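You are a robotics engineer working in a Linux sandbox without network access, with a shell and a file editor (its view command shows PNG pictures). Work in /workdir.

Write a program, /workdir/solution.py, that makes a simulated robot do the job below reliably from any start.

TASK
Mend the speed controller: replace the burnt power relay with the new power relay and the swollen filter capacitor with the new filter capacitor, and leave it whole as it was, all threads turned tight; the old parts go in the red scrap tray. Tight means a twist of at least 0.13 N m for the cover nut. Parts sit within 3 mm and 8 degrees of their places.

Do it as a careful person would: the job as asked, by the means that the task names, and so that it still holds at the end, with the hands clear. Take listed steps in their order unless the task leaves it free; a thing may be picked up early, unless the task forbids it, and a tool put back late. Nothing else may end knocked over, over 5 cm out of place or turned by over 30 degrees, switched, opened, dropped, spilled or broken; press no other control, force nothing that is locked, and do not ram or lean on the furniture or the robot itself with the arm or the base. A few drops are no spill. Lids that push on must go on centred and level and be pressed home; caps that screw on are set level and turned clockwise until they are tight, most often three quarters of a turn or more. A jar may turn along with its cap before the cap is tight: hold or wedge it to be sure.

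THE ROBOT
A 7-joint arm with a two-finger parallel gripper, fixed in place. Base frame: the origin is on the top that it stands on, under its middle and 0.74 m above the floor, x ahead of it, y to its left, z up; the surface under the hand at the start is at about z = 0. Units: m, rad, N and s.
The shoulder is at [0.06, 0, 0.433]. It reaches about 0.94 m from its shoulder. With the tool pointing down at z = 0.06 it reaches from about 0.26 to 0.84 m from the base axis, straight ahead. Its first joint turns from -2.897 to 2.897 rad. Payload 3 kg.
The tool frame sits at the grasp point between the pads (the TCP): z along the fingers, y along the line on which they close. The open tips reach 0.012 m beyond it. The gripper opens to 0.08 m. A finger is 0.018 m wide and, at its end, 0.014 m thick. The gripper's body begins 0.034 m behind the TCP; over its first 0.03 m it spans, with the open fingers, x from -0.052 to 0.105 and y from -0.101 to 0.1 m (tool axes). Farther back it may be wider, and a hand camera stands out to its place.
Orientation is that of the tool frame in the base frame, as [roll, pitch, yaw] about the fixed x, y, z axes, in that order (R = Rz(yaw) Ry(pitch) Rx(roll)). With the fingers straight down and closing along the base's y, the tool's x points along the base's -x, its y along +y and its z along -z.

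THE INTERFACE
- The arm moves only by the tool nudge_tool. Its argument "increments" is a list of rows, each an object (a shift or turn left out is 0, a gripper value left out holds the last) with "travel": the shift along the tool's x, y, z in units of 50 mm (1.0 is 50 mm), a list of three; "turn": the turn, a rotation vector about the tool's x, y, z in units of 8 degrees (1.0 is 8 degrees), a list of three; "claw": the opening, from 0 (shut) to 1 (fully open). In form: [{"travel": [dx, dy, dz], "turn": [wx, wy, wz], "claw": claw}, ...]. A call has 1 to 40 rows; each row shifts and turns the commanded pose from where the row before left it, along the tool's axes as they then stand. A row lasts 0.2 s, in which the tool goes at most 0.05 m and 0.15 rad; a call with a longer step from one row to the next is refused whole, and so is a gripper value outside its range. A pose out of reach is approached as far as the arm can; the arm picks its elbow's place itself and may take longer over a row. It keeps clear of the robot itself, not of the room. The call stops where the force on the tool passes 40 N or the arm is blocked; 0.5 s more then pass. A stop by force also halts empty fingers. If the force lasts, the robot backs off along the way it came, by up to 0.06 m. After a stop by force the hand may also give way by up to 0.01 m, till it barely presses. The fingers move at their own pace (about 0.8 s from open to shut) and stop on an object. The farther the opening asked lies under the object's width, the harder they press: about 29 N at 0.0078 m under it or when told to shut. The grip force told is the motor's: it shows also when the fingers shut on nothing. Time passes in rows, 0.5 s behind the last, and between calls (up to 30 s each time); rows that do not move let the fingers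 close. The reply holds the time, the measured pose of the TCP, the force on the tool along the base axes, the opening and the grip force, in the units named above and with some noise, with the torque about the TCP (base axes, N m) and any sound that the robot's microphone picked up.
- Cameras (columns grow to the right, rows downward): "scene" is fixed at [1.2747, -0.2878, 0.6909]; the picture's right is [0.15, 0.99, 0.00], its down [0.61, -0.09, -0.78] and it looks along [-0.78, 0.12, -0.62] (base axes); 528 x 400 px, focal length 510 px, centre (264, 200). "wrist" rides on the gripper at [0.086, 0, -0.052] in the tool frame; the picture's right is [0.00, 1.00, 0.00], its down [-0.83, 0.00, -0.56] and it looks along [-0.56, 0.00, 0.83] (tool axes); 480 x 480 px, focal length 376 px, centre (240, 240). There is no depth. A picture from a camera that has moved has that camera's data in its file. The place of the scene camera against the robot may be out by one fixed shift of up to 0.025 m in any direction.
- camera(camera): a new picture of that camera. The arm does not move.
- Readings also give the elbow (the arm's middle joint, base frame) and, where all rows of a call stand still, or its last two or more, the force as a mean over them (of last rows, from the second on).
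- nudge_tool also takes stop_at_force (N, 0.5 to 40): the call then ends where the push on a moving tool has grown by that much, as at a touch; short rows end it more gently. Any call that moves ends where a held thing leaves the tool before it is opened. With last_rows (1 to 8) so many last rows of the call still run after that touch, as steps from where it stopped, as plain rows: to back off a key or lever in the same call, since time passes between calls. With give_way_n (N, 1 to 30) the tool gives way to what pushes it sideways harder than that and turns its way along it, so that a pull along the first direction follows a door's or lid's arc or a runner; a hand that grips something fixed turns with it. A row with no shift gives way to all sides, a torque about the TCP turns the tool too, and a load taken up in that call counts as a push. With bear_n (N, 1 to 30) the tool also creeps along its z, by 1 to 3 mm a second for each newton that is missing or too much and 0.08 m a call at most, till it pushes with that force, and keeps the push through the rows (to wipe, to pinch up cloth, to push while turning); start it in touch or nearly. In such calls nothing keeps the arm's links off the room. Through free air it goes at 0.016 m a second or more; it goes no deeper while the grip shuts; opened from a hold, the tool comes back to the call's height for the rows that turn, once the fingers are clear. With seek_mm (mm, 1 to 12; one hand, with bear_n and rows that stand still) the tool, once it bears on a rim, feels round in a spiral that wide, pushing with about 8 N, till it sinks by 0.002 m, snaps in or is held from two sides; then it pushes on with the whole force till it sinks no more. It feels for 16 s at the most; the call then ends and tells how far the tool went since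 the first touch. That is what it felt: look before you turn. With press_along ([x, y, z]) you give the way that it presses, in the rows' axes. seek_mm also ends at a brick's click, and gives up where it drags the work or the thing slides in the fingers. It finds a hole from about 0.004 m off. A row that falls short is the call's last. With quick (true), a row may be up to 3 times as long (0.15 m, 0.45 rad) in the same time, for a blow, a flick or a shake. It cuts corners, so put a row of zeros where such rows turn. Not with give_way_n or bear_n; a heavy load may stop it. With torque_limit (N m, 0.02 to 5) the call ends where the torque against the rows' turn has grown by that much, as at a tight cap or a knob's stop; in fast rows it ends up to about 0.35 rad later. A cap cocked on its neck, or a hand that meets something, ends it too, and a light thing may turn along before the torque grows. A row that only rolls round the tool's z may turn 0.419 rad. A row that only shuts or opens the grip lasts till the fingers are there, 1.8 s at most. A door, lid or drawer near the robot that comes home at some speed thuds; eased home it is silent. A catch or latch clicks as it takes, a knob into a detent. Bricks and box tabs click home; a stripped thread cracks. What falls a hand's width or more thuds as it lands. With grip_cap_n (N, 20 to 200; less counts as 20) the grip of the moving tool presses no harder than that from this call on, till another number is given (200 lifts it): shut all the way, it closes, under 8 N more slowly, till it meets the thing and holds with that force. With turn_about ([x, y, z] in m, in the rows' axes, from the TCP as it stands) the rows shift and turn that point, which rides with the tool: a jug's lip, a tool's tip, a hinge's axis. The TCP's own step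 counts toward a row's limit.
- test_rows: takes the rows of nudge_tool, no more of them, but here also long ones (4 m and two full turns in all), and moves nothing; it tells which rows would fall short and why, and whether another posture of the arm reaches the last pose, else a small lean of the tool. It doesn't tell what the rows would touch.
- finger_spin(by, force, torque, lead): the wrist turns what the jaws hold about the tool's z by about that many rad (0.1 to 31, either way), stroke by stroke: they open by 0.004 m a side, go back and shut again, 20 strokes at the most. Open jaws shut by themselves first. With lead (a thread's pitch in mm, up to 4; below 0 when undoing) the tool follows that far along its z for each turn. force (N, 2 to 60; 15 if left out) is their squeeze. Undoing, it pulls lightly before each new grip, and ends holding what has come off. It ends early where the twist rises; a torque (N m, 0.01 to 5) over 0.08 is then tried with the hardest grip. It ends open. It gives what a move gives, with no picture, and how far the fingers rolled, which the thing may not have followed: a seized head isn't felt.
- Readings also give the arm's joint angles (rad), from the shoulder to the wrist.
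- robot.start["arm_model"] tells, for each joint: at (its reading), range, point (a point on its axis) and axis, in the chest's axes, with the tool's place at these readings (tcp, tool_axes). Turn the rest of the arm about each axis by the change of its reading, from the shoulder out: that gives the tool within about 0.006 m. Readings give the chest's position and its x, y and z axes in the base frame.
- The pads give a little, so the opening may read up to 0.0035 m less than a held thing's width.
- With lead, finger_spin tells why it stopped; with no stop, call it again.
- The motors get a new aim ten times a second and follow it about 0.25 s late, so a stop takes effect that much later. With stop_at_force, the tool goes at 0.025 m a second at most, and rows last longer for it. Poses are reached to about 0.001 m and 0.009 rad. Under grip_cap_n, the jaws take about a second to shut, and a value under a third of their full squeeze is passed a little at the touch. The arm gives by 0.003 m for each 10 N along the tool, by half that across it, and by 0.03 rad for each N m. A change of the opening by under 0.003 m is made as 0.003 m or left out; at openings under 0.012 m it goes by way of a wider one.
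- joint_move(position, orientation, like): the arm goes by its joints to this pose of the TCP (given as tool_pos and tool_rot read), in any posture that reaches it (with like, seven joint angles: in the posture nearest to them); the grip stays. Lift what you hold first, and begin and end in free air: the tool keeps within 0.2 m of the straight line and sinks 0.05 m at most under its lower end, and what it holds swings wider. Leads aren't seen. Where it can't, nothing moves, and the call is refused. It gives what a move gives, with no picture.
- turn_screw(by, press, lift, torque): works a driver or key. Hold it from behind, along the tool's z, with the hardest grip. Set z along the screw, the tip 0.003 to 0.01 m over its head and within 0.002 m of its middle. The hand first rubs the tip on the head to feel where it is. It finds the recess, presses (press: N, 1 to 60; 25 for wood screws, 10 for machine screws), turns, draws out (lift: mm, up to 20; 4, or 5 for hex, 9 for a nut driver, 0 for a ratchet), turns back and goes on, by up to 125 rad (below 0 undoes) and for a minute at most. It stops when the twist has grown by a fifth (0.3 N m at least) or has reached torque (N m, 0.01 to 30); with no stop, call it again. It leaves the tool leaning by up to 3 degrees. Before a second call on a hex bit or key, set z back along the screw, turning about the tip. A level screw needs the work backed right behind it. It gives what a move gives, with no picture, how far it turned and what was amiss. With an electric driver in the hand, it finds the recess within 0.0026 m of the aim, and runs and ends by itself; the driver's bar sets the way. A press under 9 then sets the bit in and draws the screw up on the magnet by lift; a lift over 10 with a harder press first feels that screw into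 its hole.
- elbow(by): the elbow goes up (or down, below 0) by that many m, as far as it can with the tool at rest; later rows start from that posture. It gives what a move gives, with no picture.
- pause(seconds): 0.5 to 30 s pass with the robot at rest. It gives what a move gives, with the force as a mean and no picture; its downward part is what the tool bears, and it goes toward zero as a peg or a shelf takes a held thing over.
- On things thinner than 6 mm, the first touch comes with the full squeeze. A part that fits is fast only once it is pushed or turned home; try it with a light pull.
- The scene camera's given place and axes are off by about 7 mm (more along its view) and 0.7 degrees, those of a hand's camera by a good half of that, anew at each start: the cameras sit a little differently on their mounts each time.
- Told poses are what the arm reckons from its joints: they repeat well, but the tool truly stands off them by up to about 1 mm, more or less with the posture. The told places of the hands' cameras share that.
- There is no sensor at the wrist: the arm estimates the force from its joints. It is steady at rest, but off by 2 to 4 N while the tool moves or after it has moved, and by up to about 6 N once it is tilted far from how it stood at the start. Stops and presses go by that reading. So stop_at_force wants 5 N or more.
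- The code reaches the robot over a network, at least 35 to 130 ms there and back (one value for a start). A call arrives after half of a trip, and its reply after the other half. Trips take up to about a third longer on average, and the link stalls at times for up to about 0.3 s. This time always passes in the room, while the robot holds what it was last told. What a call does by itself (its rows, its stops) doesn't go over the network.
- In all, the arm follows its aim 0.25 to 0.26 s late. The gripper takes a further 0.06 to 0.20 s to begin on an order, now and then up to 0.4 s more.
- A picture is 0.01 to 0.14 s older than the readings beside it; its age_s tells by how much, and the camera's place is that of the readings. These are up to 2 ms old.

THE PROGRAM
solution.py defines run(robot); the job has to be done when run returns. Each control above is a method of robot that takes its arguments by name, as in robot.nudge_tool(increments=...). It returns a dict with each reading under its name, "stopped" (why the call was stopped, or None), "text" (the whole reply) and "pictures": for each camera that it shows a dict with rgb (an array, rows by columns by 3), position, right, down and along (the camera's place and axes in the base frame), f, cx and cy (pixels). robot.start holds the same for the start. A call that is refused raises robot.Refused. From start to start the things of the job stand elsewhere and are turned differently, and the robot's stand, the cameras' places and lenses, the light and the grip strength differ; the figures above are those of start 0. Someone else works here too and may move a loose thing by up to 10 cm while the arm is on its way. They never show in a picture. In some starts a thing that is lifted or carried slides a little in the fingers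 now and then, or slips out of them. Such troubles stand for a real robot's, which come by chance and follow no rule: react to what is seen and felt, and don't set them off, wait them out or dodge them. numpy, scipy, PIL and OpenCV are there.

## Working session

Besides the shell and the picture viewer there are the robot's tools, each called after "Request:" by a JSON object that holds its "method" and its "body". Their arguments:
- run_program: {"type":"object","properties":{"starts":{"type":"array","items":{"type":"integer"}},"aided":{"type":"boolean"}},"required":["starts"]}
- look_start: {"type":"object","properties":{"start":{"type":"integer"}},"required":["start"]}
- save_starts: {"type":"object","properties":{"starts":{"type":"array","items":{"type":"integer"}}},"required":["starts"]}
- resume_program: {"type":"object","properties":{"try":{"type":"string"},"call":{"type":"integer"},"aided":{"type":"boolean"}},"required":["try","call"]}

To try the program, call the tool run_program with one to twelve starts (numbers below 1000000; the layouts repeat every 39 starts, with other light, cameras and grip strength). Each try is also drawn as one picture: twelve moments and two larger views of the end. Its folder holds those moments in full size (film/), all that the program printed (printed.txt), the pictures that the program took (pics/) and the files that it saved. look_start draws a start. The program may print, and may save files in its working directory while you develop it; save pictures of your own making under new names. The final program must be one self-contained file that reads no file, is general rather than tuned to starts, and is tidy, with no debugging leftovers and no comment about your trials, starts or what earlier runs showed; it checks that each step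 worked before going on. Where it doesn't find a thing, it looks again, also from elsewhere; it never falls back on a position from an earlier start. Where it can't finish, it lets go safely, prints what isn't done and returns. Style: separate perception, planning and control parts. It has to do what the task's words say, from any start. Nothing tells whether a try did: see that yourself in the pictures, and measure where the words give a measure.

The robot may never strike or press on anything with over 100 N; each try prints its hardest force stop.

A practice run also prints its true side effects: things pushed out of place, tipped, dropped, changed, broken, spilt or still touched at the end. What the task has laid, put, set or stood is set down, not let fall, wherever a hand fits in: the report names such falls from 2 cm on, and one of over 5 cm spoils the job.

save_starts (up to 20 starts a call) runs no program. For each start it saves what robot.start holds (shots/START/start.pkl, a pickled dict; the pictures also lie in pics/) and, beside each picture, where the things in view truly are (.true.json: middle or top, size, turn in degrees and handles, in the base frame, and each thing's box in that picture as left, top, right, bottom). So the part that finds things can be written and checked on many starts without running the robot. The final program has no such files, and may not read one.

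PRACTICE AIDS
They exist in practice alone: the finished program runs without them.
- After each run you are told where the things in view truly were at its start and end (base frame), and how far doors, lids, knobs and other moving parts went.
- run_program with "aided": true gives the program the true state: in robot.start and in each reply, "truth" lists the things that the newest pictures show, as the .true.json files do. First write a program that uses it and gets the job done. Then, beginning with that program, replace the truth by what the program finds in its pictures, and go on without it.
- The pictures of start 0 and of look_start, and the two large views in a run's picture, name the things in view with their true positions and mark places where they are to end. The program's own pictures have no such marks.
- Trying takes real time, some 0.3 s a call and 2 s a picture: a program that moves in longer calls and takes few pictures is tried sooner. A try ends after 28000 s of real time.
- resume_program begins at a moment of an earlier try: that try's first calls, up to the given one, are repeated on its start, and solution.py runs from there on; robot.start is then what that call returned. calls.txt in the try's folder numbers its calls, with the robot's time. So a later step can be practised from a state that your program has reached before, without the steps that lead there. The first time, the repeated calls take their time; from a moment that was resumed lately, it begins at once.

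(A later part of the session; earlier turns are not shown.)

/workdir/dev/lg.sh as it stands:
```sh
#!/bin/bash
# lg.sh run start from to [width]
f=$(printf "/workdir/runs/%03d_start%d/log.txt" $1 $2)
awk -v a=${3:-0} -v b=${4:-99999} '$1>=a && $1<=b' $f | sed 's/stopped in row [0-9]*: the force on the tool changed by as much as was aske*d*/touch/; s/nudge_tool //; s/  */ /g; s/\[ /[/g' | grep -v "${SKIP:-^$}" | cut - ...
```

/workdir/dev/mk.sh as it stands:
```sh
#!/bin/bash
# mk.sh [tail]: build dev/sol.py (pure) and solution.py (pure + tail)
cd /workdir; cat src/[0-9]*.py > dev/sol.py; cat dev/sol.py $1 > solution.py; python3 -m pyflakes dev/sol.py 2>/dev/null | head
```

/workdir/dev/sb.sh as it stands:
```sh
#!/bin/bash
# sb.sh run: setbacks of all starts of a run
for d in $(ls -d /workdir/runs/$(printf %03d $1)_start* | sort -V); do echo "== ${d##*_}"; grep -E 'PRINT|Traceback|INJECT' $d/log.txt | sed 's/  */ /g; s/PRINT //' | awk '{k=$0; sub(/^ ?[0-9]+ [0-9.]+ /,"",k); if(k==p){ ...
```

```bash
cd /workdir && dev/sb.sh 60; ls -d tries/060* 2>/dev/null || ls | head -50
```

```text
== start1038
285 fit the new relay: the new relay SLIP
== start1039
247 fit the new relay: the new relay SLIP
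428 put the cover back: something is in the way to the cover
478 put the cover back: the cover SLIP
== start1045
dev
pics
runs
shots
solution.py
src
start0
tmp
```

```bash
cd /workdir && dev/mk.sh && cmp solution.py dev/sol.py && sed -n 1,480p solution.py
```

```text
"""Mend the speed controller: open it, swap the relay and the capacitor, close it again.

The file has five parts: geometry, the models of the things, perception, planning and control,
followed by the job itself. Poses are 4 x 4 matrices in the base frame unless said otherwise.
The bench frame lies on the table under the middle of the controller, with x along the
controller towards the scrap tray's end of the jig and y towards the leaflet.
"""
import contextlib
import itertools

import cv2
import numpy as np
from scipy.optimize import least_squares
from scipy.spatial.transform import Rotation


class Setback(Exception):
    """A step did not work out; it may be tried again."""


# ------------------------------------------------------------------------------------------------
# Geometry
# ------------------------------------------------------------------------------------------------

X, Y, Z = np.eye(3)
DEG = np.pi / 180


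def frame(position=(0, 0, 0), rotation=np.eye(3)):
    pose = np.eye(4)
    pose[:3, :3], pose[:3, 3] = rotation, position
    return pose


def turn(vector):
    """The rotation matrix of a rotation vector."""
    return Rotation.from_rotvec(vector).as_matrix()


def turn_vector(rotation):
    return Rotation.from_matrix(rotation).as_rotvec()


def level(position, yaw=0.0):
    """An upright pose."""
    return frame(position, turn(yaw * Z))


def yaw_of(pose):
    return np.arctan2(pose[1, 0], pose[0, 0])


def inverse(pose):
    return frame(-pose[:3, :3].T @ pose[:3, 3], pose[:3, :3].T)


def carry(pose, points):
    return np.asarray(points, float) @ pose[:3, :3].T + pose[:3, 3]


def shifted(pose, offset):
    return frame(pose[:3, 3] + offset, pose[:3, :3])


def nudged(pose, step):
    """The pose shifted by step[:3] and turned about its own origin by step[3:]."""
    return frame(pose[:3, 3] + step[:3], turn(step[3:]) @ pose[:3, :3])


def gap(pose, other):
    """The distance and the angle between two poses."""
    return (np.linalg.norm(pose[:3, 3] - other[:3, 3]),
            np.linalg.norm(turn_vector(pose[:3, :3].T @ other[:3, :3])))


def unit(vector):
    return vector / np.linalg.norm(vector, axis=-1, keepdims=True)


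def least_turn(start, end):
    """The smallest rotation that takes one unit vector to another."""
    axis = np.cross(start, end)
    sine = np.linalg.norm(axis)
    return turn(axis / max(sine, 1e-12) * np.arctan2(sine, start @ end))


def hand_axes(heading, tilt=0.0):
    """Tool axes with the fingers down. The camera looks along the heading; a tilt lifts it."""
    return turn(heading * Z) @ np.diag([-1.0, 1.0, -1.0]) @ turn(tilt * Y)


class Block:
    """A box in space, given by its corners in the axes of a pose."""

    def __init__(self, pose, low, high, colour=None):
        low, high = np.array(low, float), np.array(high, float)
        self.pose = pose @ frame((low + high) / 2)
        self.half = (high - low) / 2
        self.colour = colour
        self.top = self.pose[2, 3] + np.abs(self.pose[2, :3]) @ self.half

    def beyond_walls(self, local):
        return np.abs(local) - self.half

    def distance(self, points):
        """How far the points lie outside (below 0 inside)."""
        beyond = self.beyond_walls((points - self.pose[:3, 3]) @ self.pose[:3, :3])
        outside = np.sqrt((np.maximum(beyond, 0) ** 2).sum(axis=-1))
        return outside + np.minimum(beyond.max(axis=-1), 0)

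    def edge_points(self):
        corners = np.array(list(itertools.product((-1, 1), repeat=3))) * self.half
        ends = [(a, b) for a, b in itertools.combinations(corners, 2) if (a != b).sum() == 1]
        return carry(self.pose, np.vstack([np.linspace(a, b, 8) for a, b in ends]))

    def may_hide(self, eye, point):
        """False if one face of the box has both the eye and the point on its outer side."""
        eye, point = carry(inverse(self.pose), [eye, point])
        return not ((np.minimum(eye, point) > self.half) | (np.maximum(eye, point) < -self.half)).any()

    def hides(self, eye, points):
        """Whether the box stands between the eye and each point."""
        start = (eye - self.pose[:3, 3]) @ self.pose[:3, :3]
        way = (points - eye) @ self.pose[:3, :3] + 1e-12
        near, far = (-self.half - start) / way, (self.half - start) / way
        enter, leave = np.minimum(near, far).max(axis=-1), np.maximum(near, far).min(axis=-1)
        return (enter < leave) & (enter < 1) & (leave > 0)


class Drum(Block):
    """The cylinder that fills such a box, with its axis along the box's z."""

    def beyond_walls(self, local):
        return np.stack([np.hypot(local[..., 0], local[..., 1]), np.abs(local[..., 2])], axis=-1) - self.half[1:]


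# ------------------------------------------------------------------------------------------------
# The things
# ------------------------------------------------------------------------------------------------

def circle(radius, corners=24):
    angles = np.arange(corners) * 2 * np.pi / corners
    return radius * np.c_[np.cos(angles), np.sin(angles)]


def oblong(half_x, half_y, bevel=0.0005):
    x, y = half_x - bevel, half_y - bevel
    return np.array([(half_x, -y), (half_x, y), (x, half_y), (-x, half_y),
                     (-half_x, y), (-half_x, -y), (-x, -half_y), (x, -half_y)])


class Solid:
    """A nearly convex body made of a stack of outlines.

    The colours are those of its bottom, of each band between two outlines and of its top.
    "vague" stands for faces whose colour depends too much on the light to be of use.
    """

    def __init__(self, layers, colours, middle=(0, 0)):
        count = len(layers[0][1])
        self.corners = np.vstack([np.c_[outline + middle, np.full(count, z)] for z, outline in layers])
        ring = np.arange(count)
        self.faces, face_colours = [ring[::-1]], [colours[0]]
        for band in range(len(layers) - 1):
            for a, b in zip(ring, np.roll(ring, -1)):
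                self.faces.append(np.array([a, b, b + count, a + count]) + band * count)
                face_colours.append(colours[band + 1])
        self.faces.append(ring + (len(layers) - 1) * count)
        self.colours = np.array(face_colours + [colours[-1]])
        self.middles = np.array([self.corners[face].mean(axis=0) for face in self.faces])
        self.normals = unit(np.array([np.cross(self.corners[face], self.corners[np.roll(face, -1)]).sum(axis=0)
                                      for face in self.faces]))
        owner = {(a, b): index for index, face in enumerate(self.faces)
                 for a, b in zip(face, np.roll(face, -1))}
        self.edges = np.array(list(owner))
        self.own_face = np.array(list(owner.values()))
        self.other_face = np.array([owner[b, a] for a, b in owner])

    def facing(self, eye):
        """How squarely each face is turned to an eye in the body's own axes; below 0 it is hidden."""
        return (unit(eye - self.middles) * self.normals).sum(axis=1)

    def border(self, eye, colour):
        """The ends of the edges round what shows in that colour, anticlockwise as seen."""
        showing = self.facing(eye) > 0
        seen = showing & (self.colours == colour)
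        beyond = ~seen & ~(showing & (self.colours == "vague"))
        return self.corners[self.edges[seen[self.own_face] & beyond[self.other_face]]]


def prism(outline, low, high, colour, middle=(0, 0), sides=None):
    """A mark: an upright prism and its colour."""
    return Solid([(low, outline), (high, outline)], [colour, sides or colour, colour], middle), colour


class Kind:
    """The size and the looks of a thing, about its own middle and with its own z up.

    Its marks are the coloured patches whose borders are measured, each a solid and a colour;
    the first is its body. A mark without a colour only hides what lies behind it.
    """

    def __init__(self, half, marks, is_round=False):
        self.half, self.marks, self.is_round = np.array(half), marks, is_round
        self.colour = marks[0][1]

    def extent(self, pose, way=Z):
        """How far the thing reaches from its middle along a direction."""
        share = np.abs(way @ pose[:3, :3])
        if self.is_round:
            return self.half[0] * np.hypot(share[0], share[1]) + self.half[2] * share[2]
        return self.half @ share

    def up(self, pose):
        """The direction, in its own axes, that points up when it settles flat from that pose."""
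        way = pose[2, :3]
        if self.is_round and abs(way[2]) < 0.7:
            return unit(way * [1, 1, 0])
        index = 2 if self.is_round else np.argmax(np.abs(way))
        return np.sign(way[index]) * np.eye(3)[index]

    def resting(self, pose, floor):
        """The nearest pose in which it lies flat on a floor of that height."""
        flat = frame(pose[:3, 3], least_turn(pose[:3, :3] @ self.up(pose), Z) @ pose[:3, :3])
        flat[2, 3] = floor + self.extent(flat)
        return flat

    def rests(self):
        """The ways in which it may lie on a level top, at every twelfth of a turn that matters."""
        on_end = [np.eye(3), turn(np.pi * X)]
        on_side = [turn(np.pi / 2 * X)] + ([] if self.is_round else [turn(np.pi / 2 * Y)])
        ways = itertools.chain(itertools.product(on_end, range(1 if self.is_round else 6)),
                               itertools.product(on_side, range(12)))
        return [turn(30 * DEG * step * Z) @ way for way, step in ways]


def relay_kind():
    outer, inner = oblong(0.014, 0.01, 0.0011), oblong(0.0129, 0.0089, 1e-5)
    layers = [(-0.014, outer), (-0.007, outer), (-0.00699, inner), (-0.0058, outer), (0.0129, outer), (0.014, inner)]
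    return Kind((0.014, 0.01, 0.014), [(Solid(layers, ["dull", "black", "black"] + ["orange"] * 4), "orange")])


def capacitor_kind(top_colour):
    layers = [(-0.015, circle(0.0103)), (-0.0143, circle(0.011)), (0.0143, circle(0.011)),
              (0.015, circle(0.0103)), (0.01502, circle(0.0092))]
    return Kind((0.011, 0.011, 0.015), [(Solid(layers, ["blue"] * 5 + [top_colour]), "blue")], is_round=True)


def nut_disc(x=0.0, z=0.0):
    layers = [(-0.0035, 0.0103), (-0.003, 0.0109), (0.0059, 0.0109), (0.0065, 0.0103), (0.00651, 0.0025)]
    return Solid([(z + height, circle(radius)) for height, radius in layers], ["crimson"] * 5 + ["bore"], (x, 0))


# Heights are above the table; places are in the bench frame.
JIG_LOW, JIG_HIGH = (-0.3, -0.13, 0.0), (0.3, 0.11, 0.008)
JIG_TOP = JIG_HIGH[2]
BOARD_TOP, SOCKET_TOP = 0.032, 0.038
COVER_SEAT, COVER_HALF_HEIGHT = 0.048, 0.028
FAN_HALF, FAN_HEIGHT = 0.02, 0.015
STUD_X, STUD_TOP = 0.064, 0.083
NUT_SEAT, NUT_ON_TIP = 0.0825, 0.088
THREAD_PITCH = 0.0008
TRAY_WALL = 0.004
RELAY_PLACE, CAPACITOR_PLACE = (-0.024, -0.02), (0.026, -0.02)
LEAFLET_WIDTH, LEAFLET_LENGTH, LEAFLET_LEAN = 0.42, 0.297, 26.6 * DEG

RELAY = relay_kind()
CAPACITOR = capacitor_kind("silver")
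SWOLLEN_CAPACITOR = capacitor_kind("brown")
NUT = Kind((0.011, 0.011, 0.0065),
           [(nut_disc(), "crimson"), (prism(circle(0.007), -0.0065, -0.0035, "brass")[0], None)], is_round=True)
TRAY = Kind((0.063, 0.048, 0.011), [prism(oblong(0.063, 0.048), -0.011, 0.011, "red")])
SHELL_MARKS = [
    prism(oblong(0.08, 0.052, 0.002), -COVER_HALF_HEIGHT, COVER_HALF_HEIGHT, "slate", sides="vague"),
    prism(oblong(FAN_HALF, FAN_HALF, 0.002), COVER_HALF_HEIGHT, COVER_HALF_HEIGHT + 0.0125, "not slate",
          sides="vague")]
COVER = Kind((0.08, 0.052, COVER_HALF_HEIGHT), SHELL_MARKS + [
    prism(circle(0.0035), COVER_HALF_HEIGHT - 0.0001, COVER_HALF_HEIGHT, "not slate", (x, 0))
    for x in (STUD_X, -STUD_X)])
CLOSED_COVER = Kind(COVER.half, SHELL_MARKS + [
    (nut_disc(x, NUT_SEAT - COVER_SEAT), "crimson") for x in (STUD_X, -STUD_X)])

# The fixtures have their origin on the board's top, or at the stud's tip.
BOARD = Kind((0.072, 0.044, 0), [prism(oblong(0.072, 0.044, 0.002), -0.0001, 0, "green")])
RELAY_SOCKET = Kind((0.016, 0.012, 0), [prism(oblong(0.016, 0.012), 0, SOCKET_TOP - BOARD_TOP, "not green")])
CAPACITOR_SOCKET = Kind((0.0135, 0.0135, 0), [prism(circle(0.0135), 0, SOCKET_TOP - BOARD_TOP, "not green")],
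                        is_round=True)
STUD = Kind((0.0025, 0.0025, 0), [(Solid(
    [(-0.007, circle(0.0025)), (-0.004, circle(0.0025)), (-0.0007, circle(0.0025)), (0, circle(0.0018))],
    ["vague", "vague"] + ["not slate"] * 3), "not slate")], is_round=True)


class Thing:
    """One thing on the bench: its pose (None while it is lost), or how it lies in the hand."""

    def __init__(self, name, kind, fitted=False):
        self.name, self.kind, self.fitted = name, kind, fitted
        self.pose = self.in_hand = None
        self.last_axes = np.eye(3)
        self.has_fallen = False

    def lose(self):
        self.last_axes, self.pose, self.in_hand, self.fitted = self.pose[:3, :3], None, None, False

    def find(self, pose):
        """Note a new sighting. The cover looks the same from both ends, so it counts as turned least."""
        if pose is not None:
            before = self.last_axes if self.pose is None else self.pose[:3, :3]
            reverse = self.kind is COVER and pose[:3, 0] @ before[:, 0] < 0
            self.pose = pose @ level((0, 0, 0), np.pi * reverse)

    @contextlib.contextmanager
    def taken_away(self):
        """For planning: the thing counts as gone for the while."""
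        pose, self.pose = self.pose, None
        try:
            yield
        finally:
            self.pose = pose

    @property
    def place(self):
        return self.pose[:3, 3]

    @property
    def upright(self):
        return self.pose[2, 2] > 0.9

    def blocks(self):
        pose, half, colour = self.pose, self.kind.half, self.kind.colour
        x, y, z = half
        if self.kind is COVER:
            return [Block(pose, -half, half, colour),
                    Block(pose, (-FAN_HALF, -FAN_HALF, z), (FAN_HALF, FAN_HALF, z + FAN_HEIGHT))]
        if self.kind is TRAY:
            # In their own shade, the walls have the hue of a nut.
            walls = [Block(side, low, half, NUT.colour) for side in (pose, pose @ level((0, 0, 0), np.pi))
                     for low in ((x - TRAY_WALL, -y, -z), (-x, y - TRAY_WALL, -z))]
            return walls + [Block(pose, -half, (x, y, TRAY_WALL - z), colour)]
        return [(Drum if self.kind.is_round else Block)(pose, -half, half, colour)]


class World:
    """What is known of the bench."""

    def __init__(self):
        self.bench = None
        self.leaflet = None
        self.chart, self.bare_table = None, None
        self.felt = []  # blocks round places where the hand has met something since the last survey
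        self.cover = Thing("cover", COVER, fitted=True)
        self.nuts = [Thing(name, NUT, fitted=True) for name in ("first nut", "second nut")]
        self.old_relay = Thing("burnt relay", RELAY, fitted=True)
        self.old_capacitor = Thing("swollen capacitor", SWOLLEN_CAPACITOR, fitted=True)
        self.new_relay = Thing("new relay", RELAY)
        self.new_capacitor = Thing("new capacitor", CAPACITOR)
        self.tray = Thing("scrap tray", TRAY)
        self.things = [self.cover, self.tray, *self.nuts, self.new_relay, self.new_capacitor,
                       self.old_relay, self.old_capacitor]
        self.old_one = {self.new_relay: self.old_relay, self.new_capacitor: self.old_capacitor}

    def set_bench(self, bench):
        """Place the controller, and with it all that is fitted to it."""
        for thing in self.things:
            if thing.fitted and thing.pose is not None:
                thing.pose = bench @ inverse(self.bench) @ thing.pose
        self.bench = bench

    def assume_closed(self, bench):
        """Place the controller as it is before the repair."""
        self.bench = bench
        self.cover.pose = bench @ frame((0, 0, COVER_SEAT))
        for nut, x in zip(self.nuts, (STUD_X, -STUD_X)):
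            nut.pose = bench @ frame((x, 0, NUT_SEAT))
        for part, place in ((self.old_relay, RELAY_PLACE), (self.old_capacitor, CAPACITOR_PLACE)):
            part.pose = bench @ frame((*place, BOARD_TOP + part.kind.half[2]))

    def ground(self):
        """The table and the jig."""
        table = Block(np.eye(4), (-2, -2, -1), (2, 2, 0))
        return [table] if self.bench is None else [table, Block(self.bench, JIG_LOW, JIG_HIGH)]

    def ground_height(self, points):
        local = carry(inverse(self.bench), points)[..., :2]
        return JIG_TOP * ((local > JIG_LOW[:2]) & (local < JIG_HIGH[:2])).all(axis=-1)

    def floor_under(self, point, thing):
        """The height of what the thing would lie on at that place."""
        def over(pose, half):
            return pose is not None and (np.abs(carry(inverse(pose), point)) < half)[:2].all()

        if thing.kind not in (COVER, TRAY):
            if self.cover.in_hand is None and over(self.cover.pose, COVER.half):
                return self.cover.pose[2, 3] + COVER_HALF_HEIGHT
            if over(self.tray.pose, TRAY.half):
                return self.tray.pose[2, 3] - TRAY.half[2] + TRAY_WALL
            if over(self.bench, BOARD.half):
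                return BOARD_TOP
        return float(self.ground_height(point))

    def floors_near(self, point, thing):
        """The heights on which the thing may lie at about that place; by the jig's edge there are two."""
        floor = self.floor_under(point, thing)
        around = self.ground_height(point + np.c_[circle(0.012, 4), np.zeros(4)])
        return sorted({floor, *around}) if floor <= JIG_TOP else [floor]

    def floor_of(self, pose, thing):
        """Of those heights, the one that is nearest to the thing's underside at that pose."""
        underside = pose[2, 3] - thing.kind.extent(pose)
        return min(self.floors_near(pose[:3, 3], thing), key=lambda floor: abs(floor - underside))

    def may_be_covered(self, thing):
        """Whether the loose cover may have come to lie over a thing."""
        cover = self.cover
        if thing is cover or cover not in self.loose():
            return False
        return cover.pose is None or cover.blocks()[0].distance(thing.place + 0.01 * Z) < 0.012

    def on_controller(self, thing):
        return (np.abs(carry(inverse(self.bench), thing.place)) < COVER.half + 0.012)[:2].all()

    def on_stud(self, nut):
        x, y, z = carry(inverse(self.bench), nut.place)
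        return nut.upright and np.hypot(abs(x) - STUD_X, y) < 0.005 and z > NUT_SEAT - 0.004

    def free_stud(self):
        """The tip of a stud that has no nut on it."""
        tips = [self.bench @ frame((x, 0, STUD_TOP)) for x in (STUD_X, -STUD_X)]
        return next(tip for tip in tips if not any(nut.fitted and gap(nut.pose, tip)[0] < 0.02 for nut in self.nuts))

    def in_tray(self, pose):
        if pose is None or self.tray.pose is None:
            return False
        return (np.abs(carry(inverse(self.tray.pose), pose[:3, 3])) < TRAY.half + [-0.01, -0.01, 0.005]).all()

    def controller(self):
        """The controller without its cover, its nuts and the parts that plug in."""
        def upright(shape, place, half, top, colour=None):
            return shape(self.bench @ frame((*place, 0)), (-half[0], -half[1], 0), (half[0], half[1], top), colour)

        return [upright(Block, (0, 0), (0.083, 0.055), 0.02), upright(Block, (0, 0), (0.078, 0.05), BOARD_TOP),
                upright(Block, (-0.025, 0.03), (0.028, 0.011), 0.058),
                upright(Drum, (0.03, 0.028), (0.013, 0.013), 0.056, "orange"),
                upright(Block, RELAY_PLACE, RELAY_SOCKET.half, SOCKET_TOP),
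                upright(Drum, CAPACITOR_PLACE, CAPACITOR_SOCKET.half, SOCKET_TOP),
                *(upright(Drum, (x, 0), (0.005, 0.005), STUD_TOP) for x in (STUD_X, -STUD_X))]

    def surroundings(self):
        """The robot's own stand with its blue top, the leaflet and the clutter at the back of the bench."""
        blocks = [Block(np.eye(4), (-0.21, -0.13, 0), (0.16, 0.26, 0.1)),
                  Block(np.eye(4), (-0.12, -0.08, 0), (0.14, 0.08, 0.42)),
                  Block(np.eye(4), (-0.19, 0.15, 0), (-0.08, 0.26, 0.9))]
        if self.bench is None:
            return blocks + [Block(np.eye(4), (0.2, -1, 0), (1.2, 1, 0.27))]
        blocks += [Block(self.bench, (-0.5, 0.19, 0), (0.48, 0.5, 0.06)),
                   Block(self.bench, (0.49, -0.3, -0.01), (0.58, 0.36, -0.002), "blue")]
        if self.leaflet is None:
            unsure = self.bench @ frame((0, 0.09, 0), turn(-LEAFLET_LEAN * X))
            return blocks + [Block(unsure, (-0.33, 0, 0), (0.33, 0.2, LEAFLET_LENGTH), "any")]
        side = LEAFLET_WIDTH / 2 + 0.04
        return blocks + [Block(self.leaflet, (-side, -0.004, 0), (side, 0.15, LEAFLET_LENGTH + 0.005), "any")]

    def obstacles(self, but=()):
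        """All that stands on the ground, but for these things and what is in the hand."""
        blocks = self.surroundings() + self.felt + ([] if self.bench is None else self.controller())
        for thing in self.things:
            if thing.pose is not None and thing.in_hand is None and thing not in but:
                blocks += thing.blocks()
        return blocks

    def loose(self):
        return [thing for thing in self.things if not thing.fitted and thing.in_hand is None]

    def small_things(self):
        """The loose nuts and parts that are known to lie outside of the tray."""
        return [thing for thing in self.loose()
                if thing.kind not in (COVER, TRAY) and thing.pose is not None and not self.in_tray(thing.pose)]

    def held(self):
        return next((thing for thing in self.things if thing.in_hand is not None), None)
```

```bash
cd /workdir && ls runs | tail -20; ls runs/059_start1038; dev/lg.sh 60 1039 400 500 140
```

```text
058_start271
058_start296
058_start305
058_start329
058_start338
059_start1036
059_start1037
059_start1038
059_start1039
059_start1040
059_start1041
059_start1042
059_start1043
059_start1044
059_start1045
059_start1046
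059_start1047
060_start1038
060_start1039
060_start1045
calls.txt
film
film.png
pics
printed.txt
solution.py
 403 649.5 measure_fixture [0.1 -1.2 31.7] up0 yaw-0 moved [-1. 0.8 -0.3] m0.89
 403 649.5 take_upright cover
 412 658.5 take_stock cover [359.5 -108.9 28. ] up0 yaw-90 err[0.8 0.8 -0. ] t0 | scrap tray [190.5 36.4 19. ] up0 yaw0 err[-0.9 -0.1 0. ] t
 412 658.5 inspect cover
 421 671.7 = cover [361.3 -109.1 28. ] up0 yaw-90 err[-0.6 -0.4 0. ] t0
 421 671.7 pick cover
 425 677.7 recheck cover [360.5 -109.2 28. ] up0 yaw-90 err[-0.2 0.3 0. ] t0 m0.92
 427 681.5 ! touch F [1.1, -0.2, 0.6] z 0.0827 o 0.056
 428 682.3 ! touch F [0.7, -0.4, 2.0] z 0.0826 o 0.056
 428 682.3 lower left 12.6 off[-0.3 -0.5] F[0.7, -0.4, 2.0]
 428 682.3 PRINT put the cover back: something is in the way to the cover
 428 682.3 let_go
 441 695.3 take_stock cover [360.5 -109.2 28. ] up0 yaw-90 err[12.8 52.3 0. ] t0 | scrap tray [190.5 36.4 19. ] up0 yaw0 err[-0.9 -0.1 0. ] 
 441 695.3 refit_cover
 447 703.4 measure_fixture [0.2 0.2 31.8] up0 yaw-0 moved [0. -0.3 -0.2] m0.88
 447 703.4 take_upright cover
 456 712.3 take_stock cover [406.4 -82. 28. ] up0 yaw-91 err[-0.6 0.6 0. ] t0 | scrap tray [190.3 36.3 19. ] up0 yaw0 err[-0.9 -0.1 0. ] t0 
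 456 712.3 inspect cover
 465 727.8 = cover [406.8 -81.8 28. ] up0 yaw-91 err[-0.8 0.1 0. ] t0
 465 727.8 pick cover
 469 737.8 recheck cover [406.3 -82.2 28. ] up0 yaw-91 err[-0.7 0.8 0. ] t0 m0.93
 472 742.9 lower left -0.3 off[-0.3 0.1] F[1.0, -0.3, 1.5]
 473 744.2 grip o0.0398 f40.4 tilt0 askew0 planned[0.1 -0.1 41.6]
 476 747.9 measure_load [-1.3 0.4 41.9] pitch1.5 m0.78 cover [405.6 -81. 99. ] up1 yaw-91 err[0.6 0.5 -0. ] t0
 477 752.9 ! joint_move the held thing left the tool; the commanded pose is now the measured o F [0.0, 0.8, 1.1] z 0.1613 o 0.0
 478 753.9 PRINT put the cover back: the cover slipped out of the fingers
 478 753.9 let_go
 491 766.3 take_stock cover [136.3 -119.4 39. ] up2 yaw30 err[-0.2 0.1 -0. ] t2 | scrap tray [190.3 36.3 19. ] up0 yaw0 err[-0.9 -0.1 0. ] t
 491 766.3 inspect cover
 500 789.5 = cover [136.6 -119.6 38.9] up2 yaw30 err[-0.6 0.1 -0.1] t2
 500 789.5 pick cover
```

```bash
cd /workdir && sed -n 481,1065p solution.py
```

```text
# ------------------------------------------------------------------------------------------------
# Perception
# ------------------------------------------------------------------------------------------------

def ramp(value, start, end):
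    return np.clip((value - start) / (end - start), 0, 1)


def sample(image, pixels):
    """The image between its pixels, at a table of places."""
    pixels = pixels.astype(np.float32)
    return cv2.remap(image, pixels[..., 0], pixels[..., 1], cv2.INTER_LINEAR, borderValue=0)


def warmth_of(rgb):
    """The hue of reddish pixels: 0 for red, 1 for yellow."""
    return (rgb[..., 1] - rgb[..., 2]) / np.maximum(rgb[..., 0] - rgb[..., 2], 1)


def colour_cast(pictures):
    """The tint of a camera and the light, judged by the things that are nearly grey.

    It may be strongly blue or amber, but is hardly green.
    """
    pixels = np.vstack([picture["rgb"][::4, ::4].reshape(-1, 3) for picture in pictures]) + 0.5
    pixels = pixels[(pixels.max(axis=1) < 250) & (pixels.mean(axis=1) > np.percentile(pixels.mean(axis=1), 60))]
    pixels = pixels[np.abs(pixels[:, 1] / pixels.mean(axis=1) - 1) < 0.05]
    cast = np.ones(3)
    for limit in (0.36, 0.2, 0.12, 0.08):
        grey = pixels[1 - (pixels / cast).min(axis=1) / (pixels / cast).max(axis=1) < limit]
        if len(grey) > 50:
            cast = np.median(grey / grey.mean(axis=1, keepdims=True), axis=0)
    return cast


class View:
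    """One picture and the place of its camera."""

    def __init__(self, picture, cast, correction=np.eye(4)):
        self.told = frame(picture["position"], turn(turn_vector(
            np.c_[picture["right"], picture["down"], picture["along"]])))
        self.pose = self.told @ correction
        self.focal = picture["f"]
        self.centre = np.array([picture["cx"], picture["cy"]]) - 0.5
        self.rgb = (picture["rgb"] / cast).astype(np.float32)
        self.blind, self.on_cover = np.zeros((2, *self.rgb.shape[:2]), np.uint8)
        self.like_tray = 0.0
        self.tints = {}

    @property
    def eye(self):
        return self.pose[:3, 3]

    def balance(self, cast):
        """Take a further tint out of the picture."""
        self.rgb /= np.float32(cast)
        self.tints = {}

    def project(self, points):
        local = (np.asarray(points) - self.eye) @ self.pose[:3, :3]
        return np.clip(self.centre + self.focal * local[..., :2] / np.maximum(local[..., 2:], 1e-4), -5e3, 5e3)

    def scale(self, point):
        """Pixels to a metre at a point."""
        return self.focal / max(0.03, (point - self.eye) @ self.pose[:3, 2])

    def shade(self, mask, points):
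        """Fill in what a convex body with these points covers."""
        points = points[(points - self.eye) @ self.pose[:3, 2] > 0.01]
        if len(points) > 2:
            cv2.fillConvexPoly(mask, cv2.convexHull(np.int32(self.project(points).round())), 1)

    def mark_tray(self, pose):
        """Note which pixels have the red of a tray at that pose.

        That of a nut is a little less warm, except where the colour of its brass spills over.
        """
        on_tray = np.zeros_like(self.blind)
        self.shade(on_tray, Block(pose, -TRAY.half - 0.003, TRAY.half + 0.003).edge_points())
        warmth = warmth_of(cv2.GaussianBlur(self.rgb, (0, 0), 1.3))
        shown = warmth[on_tray * (1 - self.blind) * self.tint("red") > 0.9]
        if len(shown) > 100:
            cooler = np.median(shown) - warmth
            by_brass = cv2.dilate(self.tint("brass"), np.ones((7, 7), np.uint8))
            self.like_tray = on_tray * (1 - by_brass) * (ramp(cooler, 0.05, 0.02) + ramp(cooler, 0.14, 0.2))
            self.tints.pop("crimson", None)

    def tint(self, colour):
        """How much each pixel has of a colour, from 0 to 1."""
        if colour not in self.tints:
            self.tints[colour] = np.float32(self._tint(colour))
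        return self.tints[colour]

    def _tint(self, colour):
        if colour.startswith("not "):
            return 1 - self.tint(colour[4:])
        if colour == "crimson":
            return self.tint("red") * (1 - self.like_tray)
        smooth = cv2.GaussianBlur(self.rgb, (0, 0), 0.7)
        red, green, blue = smooth.transpose(2, 0, 1)
        top = smooth.max(axis=2) + 6
        strength = (top - 6 - smooth.min(axis=2)) / top
        warmth = warmth_of(smooth)
        if colour == "red":
            return ramp((red - np.maximum(green, blue)) / top, 0.16, 0.32) * ramp(warmth, 0.3, 0.2)
        if colour == "orange":
            return ramp((red - blue) / top, 0.27, 0.42) * ramp(warmth, 0.15, 0.23) * ramp(warmth, 0.78, 0.68)
        if colour == "brass":
            return np.maximum(ramp((red - blue) / top, 0.2, 0.3) * ramp(warmth, 0.3, 0.45), ramp(green, 225, 245))
        if colour == "blue":
            off_hue = np.maximum(1.2 * (green - red), 0.15 * (red - green))
            # Where it mirrors the green table, a capacitor's glossy side has much the colour of the cover.
            mirroring = ramp(cv2.blur(self.tint("green"), (61, 61)), 0.05, 0.15) * (1 - self.on_cover)
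            return np.maximum(ramp((blue - green - off_hue) / top, 0.04, 0.14), mirroring * self.tint("slate"))
        if colour == "slate":
            return (ramp((blue - red) / top, 0.07, 0.15) * ramp((blue - green) / top, -0.02, 0.02)
                    * ramp(blue - red, 4, 9))
        if colour == "green":
            return ramp((green - np.maximum(red, blue)) / top, 0.04, 0.12)
        around = cv2.dilate(cv2.blur(top, (7, 7)), np.ones((41, 41), np.uint8))
        return ramp(top / around, 0.5, 0.36) * np.maximum(ramp(strength, 0.4, 0.28), ramp(warmth, 0.2, 0.12))

    def clear(self, blocks, colour=None, point=None):
        """Where the picture can tell about a thing of that colour at that point: 1, else 0.

        Left out are the fingers, things of the same colour and things that stand in front.
        """
        mask = self.blind.copy()
        for block in blocks:
            alike = block.colour is not None and block.colour in (colour, "any")
            in_front = point is not None and block.may_hide(self.eye, point)
            if alike or (in_front and (block.colour or block.distance(point) > 0)):
                self.shade(mask, block.edge_points())
        mask[[0, -1]] = mask[:, [0, -1]] = 1
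        return 1 - np.float32(cv2.dilate(mask, np.ones((5, 5), np.uint8)))


def trace(view, clear, solid, colour, pose, reach):
    """Find the border of a coloured patch in a picture, within reach (in pixels) of the model.

    Gives points of the model, the outward direction of the border there, where it was found,
    and the number of places that were tried.
    """
    ends = solid.border(carry(inverse(pose), view.eye), colour)
    along = np.diff(view.project(carry(pose, ends)), axis=1)[:, 0]
    lengths = np.linalg.norm(along, axis=1) + 1e-9
    total = lengths.sum()
    if total < 6:
        return np.zeros((0, 3)), np.zeros((0, 2)), np.zeros((0, 2)), 0
    places = np.arange(1, total, max(2.0, total / 160))
    edge = np.searchsorted(np.cumsum(lengths), places)
    share = ((np.cumsum(lengths)[edge] - places) / lengths[edge])[:, None]
    points = ends[edge, 0] * share + ends[edge, 1] * (1 - share)
    outward = along[edge, ::-1] * [-1, 1] / lengths[edge, None]
    expected = view.project(carry(pose, points))

    offsets = np.arange(-np.ceil(reach) - 2, np.ceil(reach) + 2.1, 0.5)
    line = expected[:, None] + offsets[:, None] * outward[:, None]
    sums = np.cumsum(sample(view.tint(colour), line), axis=1)
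    drop = (sums[:, 4:-4] - sums[:, :-8] - sums[:, 8:] + sums[:, 4:-4]) / 4
    best = np.argmax(drop - 0.35 * np.abs(offsets[4:-4] + 0.25) / reach, axis=1)
    found = expected + (offsets[4:-4][best, None] + 0.25) * outward
    tried = sample(clear, expected[None])[0] > 0.99
    good = tried & (drop[np.arange(len(best)), best] > 0.35) & (sample(clear, found[None])[0] > 0.99)

    across = sample(view.rgb, found[:, None] + np.arange(-2, 2.1, 0.5)[:, None] * outward[:, None])
    contrast = across[:, 0] - across[:, -1]
    inner = ((across - across[:, -1:]) * contrast[:, None]).sum(axis=2) / ((contrast ** 2).sum(axis=1)[:, None] + 1)
    found += np.clip(0.5 * np.clip(inner, 0, 1).sum(axis=1) - 2.25, -1, 1)[:, None] * outward
    return points[good], outward[good], found[good], tried.sum()


# How far a fit may shift (m) and turn (rad) a thing along and about x, y and z.
ON_THE_LEVEL = np.array([0.02, 0.02, 1e-5, 1e-4, 1e-4, 0.4])
NEARLY_LEVEL = np.array([0.02, 0.02, 0.01, 0.005, 0.005, 0.4])
ANY_WAY = np.array([0.02, 0.02, 0.003, 0.1, 0.1, 0.4])
TUMBLED = np.array([0.03, 0.03, 0.03, 0.5, 0.5, 0.5])
UPRIGHT = np.array([0.005, 0.005, 0.003, 1e-4, 1e-4, 0.05])
IN_THE_JAWS = np.array([0.003, 0.0004, 0.002, 0.01, 0.03, 0.01])


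class Study:
    """Measures one kind of thing near a point in some views."""

    def __init__(self, views, kind, point, blocks=()):
        self.kind = kind
        self.sights = [(view, view.clear(blocks, kind.colour, point)) for view in views]

    def traces(self, pose, reach):
        """For each view and mark, the view and what `trace` gives; the reach is in metres."""
        return [(view, *trace(view, clear, solid, colour, pose, np.clip(reach * view.scale(pose[:3, 3]), 2, 40)))
                for view, clear in self.sights for solid, colour in self.kind.marks]

    def fit(self, start, freedom, reaches=(0.006, 0.003, 0.0015, 0.0008)):
        """The pose near the start at which the model's borders lie on those in the pictures."""
        change = np.zeros(6)
        if self.kind.is_round:
            freedom = np.r_[freedom[:3], np.where(np.abs(start[:3, 2]) > 0.9, 1e-4, freedom[3:])]
        for reach in reaches:
            traces = [each for each in self.traces(nudged(start, change), reach) if len(each[1])]
            for _ in range(3):
                pose = nudged(start, change)
                normal, right = np.diag(freedom ** -2.0), -change / freedom ** 2
                for view, points, outward, found, _ in traces:
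                    placed = carry(pose, points)
                    local = (placed - view.eye) @ view.pose[:3, :3]
                    miss = ((found - view.project(placed)) * outward).sum(axis=1)
                    slope = np.c_[outward, -(outward * local[:, :2]).sum(axis=1) / local[:, 2]]
                    slope = view.focal * slope / local[:, 2:] @ view.pose[:3, :3].T
                    slope = np.c_[slope, np.cross(placed - pose[:3, 3], slope)]
                    usual = max(0.7, 0.4 * reach * view.scale(pose[:3, 3]))
                    weighted = slope.T * 0.25 / (1 + (miss / usual) ** 2)
                    normal, right = normal + weighted @ slope, right + weighted @ miss
                change = change + np.linalg.solve(normal, right)
        return nudged(start, change)

    def matched(self, pose):
        """The share of the model's visible borders that the pictures show where it has them."""
        traces = self.traces(pose, 0.001)
        close = sum((np.abs(((found - view.project(carry(pose, points))) * outward).sum(axis=1)) < 1.5).sum()
                    for view, points, outward, found, _ in traces)
        return close / max(20, sum(each[-1] for each in traces))

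    def likeness(self, pose):
        """How well the thing, drawn at that pose, matches the pictures: about 1 at best.

        Also gives the largest share of it that shows in one of those where its colour faces the camera.
        """
        common, either, accents, whole, showing = 0.0, 1e-9, 0.0, 1e-9, 0.0
        for view, clear in self.sights:
            margin = 0.004 * view.scale(pose[:3, 3])
            outline = view.project(carry(pose, np.vstack([solid.corners for solid, _ in self.kind.marks])))
            low = np.maximum(outline.min(axis=0) - margin, 0).astype(int)
            high = np.minimum(outline.max(axis=0) + margin, clear.shape[::-1]).astype(int)
            if (high - low < 4).any():
                continue
            window = slice(low[1], high[1]), slice(low[0], high[0])
            drawn = self._draw(view, pose, low, high)
            weight = clear[window] * (1 - drawn.get("vague", 0))
            weight *= cv2.distanceTransform(np.uint8(sum(drawn.values()) == 0), cv2.DIST_L2, 3) < margin
            body, tint = drawn.get(self.kind.colour, 0), view.tint(self.kind.colour)[window]
            common += (np.minimum(body, tint) * weight).sum()
            either += (np.maximum(body, tint) * weight).sum()
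            for accent in drawn.keys() & {"black", "brass"}:
                accents += (drawn[accent] * (2 * view.tint(accent)[window] - 1) * weight).sum()
            whole += (sum(drawn.values()) * weight).sum()
            area = cv2.contourArea(cv2.convexHull(np.float32(outline)))
            if np.sum(body) > 0.08 * area:
                showing = max(showing, (sum(drawn.values()) * clear[window]).sum() / (area + 1))
        return common / either * (1 + 0.7 * accents / whole), showing

    def _draw(self, view, pose, low, high):
        """For each colour, the pixels of a window where the thing shows in it; grazed faces are vague."""
        canvas, names = np.zeros((high - low)[::-1], np.uint8), [self.kind.colour]
        eye = carry(inverse(pose), view.eye)
        for solid, _ in sorted(self.kind.marks, key=lambda mark: mark[0].corners[:, 2].mean() * eye[2]):
            pixels = np.int32((view.project(carry(pose, solid.corners)) - low) * 16)
            facing, far_first = solid.facing(eye), np.argsort(-np.linalg.norm(solid.middles - eye, axis=1))
            for face in far_first[facing[far_first] > 0]:
                name = solid.colours[face] if facing[face] > 0.35 else "vague"
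                if name not in names:
                    names.append(name)
                cv2.fillConvexPoly(canvas, pixels[solid.faces[face]], names.index(name) + 1, shift=4)
        return {name: np.float32(canvas == index + 1) for index, name in enumerate(names)}


class Chart:
    """A level grid on which pictures are laid out as if seen from straight above."""

    def __init__(self, pose, x_range, y_range, step):
        self.pose, self.step = pose, step
        self.x, self.y = np.meshgrid(np.arange(*x_range, step), np.arange(*y_range, step))
        self.points = carry(pose, np.dstack([self.x, self.y, np.zeros_like(self.x)]))

    def lay_out(self, views, colour, height, blocks=()):
        """The colour's share at that height in each view, and where each view tells it."""
        pixels = [view.project(self.points + height * Z) for view in views]
        told = np.array([sample(view.clear(blocks, colour), each) for view, each in zip(views, pixels)])
        return np.array([sample(view.tint(colour), each) for view, each in zip(views, pixels)]) * told, told

    def read(self, layer, points):
        """The values of a layer at a table of points in the base frame."""
        local = carry(inverse(self.pose), points)[..., :2]
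        return sample(layer, (local - (self.x[0, 0], self.y[0, 0])) / self.step)

    def search(self, views, pattern, height, radius, yaws=(0.0,), blocks=(), count=3):
        """The level poses where a pattern matches best, with their scores, best first.

        The pattern gives, for arrays of x and y, a list of (colour, weight, region).
        """
        span = np.arange(-int(radius / self.step), int(radius / self.step) + 1) * self.step
        x, y = np.meshgrid(span, span)
        layers, scores = {}, []
        for yaw in yaws:
            score = 0
            for colour, weight, region in pattern(x * np.cos(yaw) + y * np.sin(yaw), y * np.cos(yaw) - x * np.sin(yaw)):
                if colour not in layers:
                    shares, told = self.lay_out(views, colour, height, blocks)
                    layers[colour] = shares.sum(axis=0) / np.maximum(told.sum(axis=0), 1)
                score = score + weight * cv2.filter2D(layers[colour], -1, np.float32(region / region.sum()))
            scores.append(score)
        best, which = np.max(scores, axis=0), np.argmax(scores, axis=0)
        peaks = []
        for _ in range(count):
            cell = np.unravel_index(np.argmax(best), best.shape)
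            peaks.append((best[cell], level(self.points[cell] + height * Z, yaw_of(self.pose) + yaws[which[cell]])))
            best[np.hypot(self.x - self.x[cell], self.y - self.y[cell]) < 0.8 * radius] = -9
        return peaks


def within(x, y, half_x, half_y):
    return (np.abs(x) < half_x) & (np.abs(y) < half_y)


def cover_pattern(x, y):
    top, fan = within(x, y, 0.078, 0.05), within(x, y, 0.016, 0.016)
    return [("slate", 1.0, top & ~within(x, y, 0.026, 0.026)), ("slate", -0.5, fan),
            ("slate", -0.7, within(x, y, 0.1, 0.072) & ~within(x, y, 0.085, 0.057))]


def closed_pattern(x, y):
    nuts = [np.hypot(x - at, y) < 0.01 for at in (STUD_X, -STUD_X)]
    top = within(x, y, 0.078, 0.05) & ~within(x, y, 0.026, 0.026) & (np.hypot(np.abs(x) - STUD_X, y) > 0.02)
    return [("slate", 0.5, top), ("red", -1.0, top), ("slate", -0.2, within(x, y, 0.016, 0.016)),
            ("red", 0.3, nuts[0]), ("red", 0.3, nuts[1])]


def tray_pattern(x, y):
    inside = within(x, y, 0.063, 0.048)
    return [("red", 1.0, inside), ("red", -1.0, within(x, y, 0.08, 0.065) & ~inside)]


def spot_pattern(kind):
    def pattern(x, y):
        radius = np.hypot(x, y)
        colours = (kind.colour, "brass") if kind is NUT else (kind.colour,)
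        return [(colour, 1.0, radius < 0.012) for colour in colours] + [
            (colour, -1.0, (radius > 0.021) & (radius < 0.028)) for colour in colours]
    return pattern


HALF_TURN = np.arange(0, 180, 6) * DEG


def find_controller(views):
    """Likely poses of the bench frame, best first; its x points towards the robot's side."""
    chart = Chart(np.eye(4), (-0.3, 1.1), (-1.0, 1.0), 0.005)
    benches = []
    for score, pose in chart.search(views, closed_pattern, 0.082, 0.1, HALF_TURN):
        if score > 0.75:
            away = pose[:2, 0] @ pose[:2, 3] > 0
            benches.append(level((*pose[:2, 3], 0), yaw_of(pose) + away * np.pi))
    return benches


def jig_cast(views, bench):
    """The tint that is left in the views, judged by the grey jig round the controller."""
    x, y = np.meshgrid(np.linspace(-0.28, 0.28, 60), np.linspace(-0.11, 0.09, 22))
    points = carry(bench, np.dstack([x, y, np.full_like(x, JIG_TOP)]))
    colours = np.vstack([sample(view.rgb, view.project(points))[~within(x, y, 0.12, 0.07)] for view in views])
    grey = colours[colours.min(axis=1) > 0.75 * colours.max(axis=1)]
    return np.median(grey / grey.mean(axis=1, keepdims=True), axis=0) if len(grey) > 50 else np.ones(3)


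def calibrate(views, bench):
    """The error of the hand camera's mount and the bench frame, from views of the closed cover."""
    def unpack(values):
        return nudged(np.eye(4), values[:6]), nudged(cover, np.r_[values[6:8], 0, 0, 0, values[8]])

    def misses(values):
        correction, pose = unpack(values)
        for view in views:
            view.pose = view.told @ correction
        return np.concatenate([((found - view.project(carry(pose, points))) * outward).sum(axis=1)
                               for view, points, outward, found, _ in traces] + [2 * values / spread])

    cover = bench @ frame((0, 0, COVER_SEAT))
    spread = np.array([0.006, 0.006, 0.01] + [0.01] * 3 + [0.05, 0.05, 0.5])
    traces, values = [], np.zeros(9)
    for view in views:
        study = Study([view], CLOSED_COVER, cover[:3, 3])
        pose = study.fit(cover, NEARLY_LEVEL, (0.016, 0.012, 0.008, 0.005, 0.003, 0.0015))
        traces += study.traces(pose, 0.0015)
    for _ in range(3):
        values = least_squares(misses, values, loss="soft_l1", f_scale=0.5, x_scale=spread).x
        misses(values)
        traces = Study(views, CLOSED_COVER, cover[:3, 3]).traces(unpack(values)[1], 0.0012)
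    correction, pose = unpack(values)
    return correction, level((*pose[:2, 3], 0), yaw_of(pose)), Study(views, CLOSED_COVER, cover[:3, 3]).matched(pose)


def bench_chart(bench, step):
    return Chart(bench, (-0.46, 0.5), (-0.25, 0.3), step)


def map_table(views, bench):
    """A chart of the bench, where the green table lies bare on it, and the leaflet's pose or None."""
    chart = bench_chart(bench, 0.003)
    shares, told = chart.lay_out(views, "green", 0.0)
    bare, seen = shares.max(axis=0), told.max(axis=0)
    along, across = np.meshgrid(np.linspace(-0.18, 0.18, 60), np.linspace(-0.012, 0.012, 8))
    strip = np.dstack([along, across, 0 * along])
    best, leaflet = 0.3, None
    for y, yaw in itertools.product(np.arange(0.12, 0.27, 0.003), np.arange(-20, 21) * DEG):
        foot = bench @ level((0, y, 0), yaw)
        points = carry(foot, strip)
        green, known = chart.read(bare, points), chart.read(seen, points).min(axis=0) > 0.9
        contrast = (green[:4].mean(axis=0) - green[4:].mean(axis=0)) @ known / max(known.sum(), 25)
        if contrast > best:
            best, leaflet = contrast, foot @ frame(rotation=turn(-LEAFLET_LEAN * X))
    return chart, bare, leaflet


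def measure(thing, study, start, world):
    """Fit a loose thing, flat on its floor unless the pictures say otherwise."""
    free = study.fit(start, ANY_WAY, (0.007, 0.004, 0.002, 0.001))
    flat = thing.kind.resting(free, world.floor_of(free, thing))
    distance, angle = gap(free, flat)
    if distance > 0.003 or angle > 6 * DEG:
        return free
    flat = study.fit(flat, ON_THE_LEVEL, (0.002, 0.001))
    sunken = free[2, 3] < flat[2, 3] - 0.0003
    return free if not sunken and study.matched(free) > study.matched(flat) + 0.2 else flat


def study_of(thing, point, views, world):
    seeing = [view for view in views if (np.abs(view.project(point) - view.centre) < view.centre + 20).all()]
    return Study(seeing, thing.kind, point, world.obstacles(but=[thing]))


def landing(eye, point, thing, world):
    """Where on the line of sight through a point the middle of a small thing would lie on its floor."""
    for height in np.arange(0.1, 0, -0.002):
        spot = eye + (point - eye) * (height - eye[2]) / (point[2] - eye[2])
        if abs(height - world.floor_under(spot, thing) - thing.kind.half[2]) < 0.002:
            break
    return spot


def perches(sights, thing, world):
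    """The places where two lines of sight meet above the floor, next to something that may bear the thing."""
    size, blocks = thing.kind.half.max() + 0.005, world.obstacles(but=[thing])
    for pair in itertools.combinations(sights, 2):
        eyes, points = np.array(pair).transpose(1, 0, 2)
        ways = unit(points - eyes)
        ends = eyes + ways * np.linalg.lstsq(ways.T * [1, -1], eyes[1] - eyes[0], rcond=None)[0][:, None]
        spot = ends.mean(axis=0)
        meet = ways[0] @ ways[1] < 0.96 and np.linalg.norm(ends[0] - ends[1]) < 0.006
        aloft = world.floor_under(spot, thing) + size < spot[2] < 0.12
        if meet and aloft and any(block.distance(spot) < size for block in blocks):
            yield spot


def distinct(spots, count):
    """The first so many of the spots that lie apart from each other."""
    kept = []
    for spot in spots:
        if len(kept) < count and all(np.linalg.norm(spot - other) > 0.012 for other in kept):
            kept.append(spot)
    return kept


def guesses_for(thing, views, world, near):
    """For each place where a small thing may be, the poses in which it may lie there."""
    kind, blocks = thing.kind, world.obstacles(but=[thing])
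    if near is None:
        chart, height = bench_chart(world.bench, 0.003), 0.025
    else:
        chart, height = Chart(level((*near[:2], 0)), (-0.05, 0.05), (-0.05, 0.05), 0.002), near[2]
    peaks = [(score, view.eye, pose[:3, 3]) for view in views
             for score, pose in chart.search([view], spot_pattern(kind), height, 0.03, blocks=blocks, count=4)]
    sights = [(eye, point) for score, eye, point in sorted(peaks, key=lambda peak: -peak[0]) if score > 0.1]
    landings = distinct([landing(eye, point, thing, world) for eye, point in sights], 5)
    guesses = [[kind.resting(frame(spot, rest), floor) for rest in kind.rests()]
               for spot in landings for floor in world.floors_near(spot, thing)]
    return guesses + [[frame(spot, rest) for rest in kind.rests()]
                      for spot in distinct(perches(sights, thing, world), 2)]


def small_sightings(thing, views, world, near):
    """Fits of a small thing, each with its study."""
    for starts in guesses_for(thing, views, world, near):
        study = study_of(thing, starts[0][:3, 3], views, world)
        rough = [study.fit(start, ON_THE_LEVEL, (0.008, 0.004)) for start in starts]
        for start in sorted(rough, key=lambda pose: -study.likeness(pose)[0])[:6]:
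            yield study, measure(thing, study, start, world)


def large_sightings(thing, views, world):
    """The best fits of the cover or the tray, each with its study. The cover may lean on something."""
    kind = thing.kind
    peaks = bench_chart(world.bench, 0.004).search(
        views, cover_pattern if kind is COVER else tray_pattern, JIG_TOP + 2 * kind.half[2], 0.12, HALF_TURN,
        world.obstacles(but=[thing]), count=2)
    guesses = [kind.resting(pose, world.floor_under(pose[:3, 3], thing)) for score, pose in peaks if score > 0.3]
    for guess in guesses + ([] if thing.pose is None else [thing.pose]):
        study = study_of(thing, guess[:3, 3], views, world)
        poses = [measure(thing, study, guess, world)]
        if kind is COVER and guess is not thing.pose and study.matched(poses[0]) < 0.8:
            leans = np.vstack([(0, 0), circle(0.25, 4), circle(0.55, 8)])
            for lean, yaw in itertools.product(leans, (0, -0.3, 0.3)):
                start = nudged(guess, np.r_[0, 0, 0.025, lean, yaw])
                poses.append(measure(thing, study, study.fit(start, TUMBLED, (0.03, 0.03, 0.02, 0.015, 0.01)), world))
        best = max(poses, key=study.matched)
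        if study.matched(best) > 0.5:
            yield study, best


def look_for(thing, views, world, near=None):
    """The pose of a loose thing in these views, or None; with `near`, a small one only round that point.

    Of poses that look alike, those count for less in which it does not touch its floor.
    """
    if not views:
        return None
    best, found = -np.inf, None
    large = thing.kind in (COVER, TRAY)
    for study, pose in large_sightings(thing, views, world) if large else small_sightings(thing, views, world, near):
        likeness, showing = study.likeness(pose)
        floating = abs(pose[2, 3] - thing.kind.extent(pose) - world.floor_of(pose, thing))
        worth = likeness + 0.3 * study.matched(pose) - 0.15 * ramp(floating, 0.002, 0.005)
        if likeness > 0.5 and showing > 0.4 and worth > best:
            best, found = worth, pose
    return found


def has_gone(thing, views, world):
    """Whether the views show the thing's place, but not the thing in it."""
    study = study_of(thing, thing.place, views, world)
    pose = study.fit(thing.pose, ON_THE_LEVEL, (0.005, 0.003))
    likeness, showing = study.likeness(pose)
    missing = likeness < 0.38 and study.matched(pose) < 0.5
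    return showing > 0.5 and (missing or gap(pose, thing.pose)[0] > 0.008)


def measure_in_jaws(view, kind, before, down):
    """How a held thing lies now, and how well that matches; all in the tool frame.

    It may have slid some way, down or out along the fingers.
    """
    study = Study([view], kind, before[:3, 3])
    centred = shifted(before, -before[1, 3] * Y)
    slides = [0 * Z] + [way * length for way in (Z, unit(down * [1, 0, 1])) for length in (0.004, 0.008, 0.012)]
    poses = [study.fit(shifted(centred, slide), IN_THE_JAWS, (0.003, 0.002, 0.001, 0.0006)) for slide in slides]
    matches = [study.matched(pose) - 10 * gap(pose, centred)[0] for pose in poses]
    best = poses[np.argmax(matches)]
    return best, study.matched(best)


def top_face(view, thing, half_x, half_y):
    """The colours on the middle of the thing's top, in rows along its x, and where they lie."""
    x, y = np.meshgrid(np.linspace(-half_x, half_x, 50), np.linspace(-half_y, half_y, 32))
    points = carry(thing.pose, np.dstack([x, y, np.full_like(x, thing.kind.half[2])]))
    return sample(view.rgb, view.project(points)), x, y


def is_worn(part, views):
    """Whether an upright part has the scorched or the brown top of an old one."""
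    signs = []
    for view in views:
        if part.kind is RELAY:
            brightness = top_face(view, part, 0.011, 0.007)[0].sum(axis=2)
            signs.append((brightness < 0.65 * np.percentile(brightness, 90)).mean())
        else:
            red, _, blue = top_face(view, part, 0.005, 0.005)[0].mean(axis=(0, 1))
            signs.append((red - blue) / (red + 1))
    return np.median(signs) > 0.25


def lettering_side(relay, views):
    """Above 0 if the long line of the relay's lettering lies on its +y half, else below."""
    balance = 0.0
    for view in views:
        colours, x, y = top_face(view, relay, 0.011, 0.007)
        brightness = colours.sum(axis=2)
        ink = np.maximum(0, 0.9 - brightness / np.percentile(brightness, 70))
        balance += (ink * np.sign(y) * (np.abs(x) > 0.005)).mean()
    return balance


# ------------------------------------------------------------------------------------------------
# Planning
# ------------------------------------------------------------------------------------------------
```

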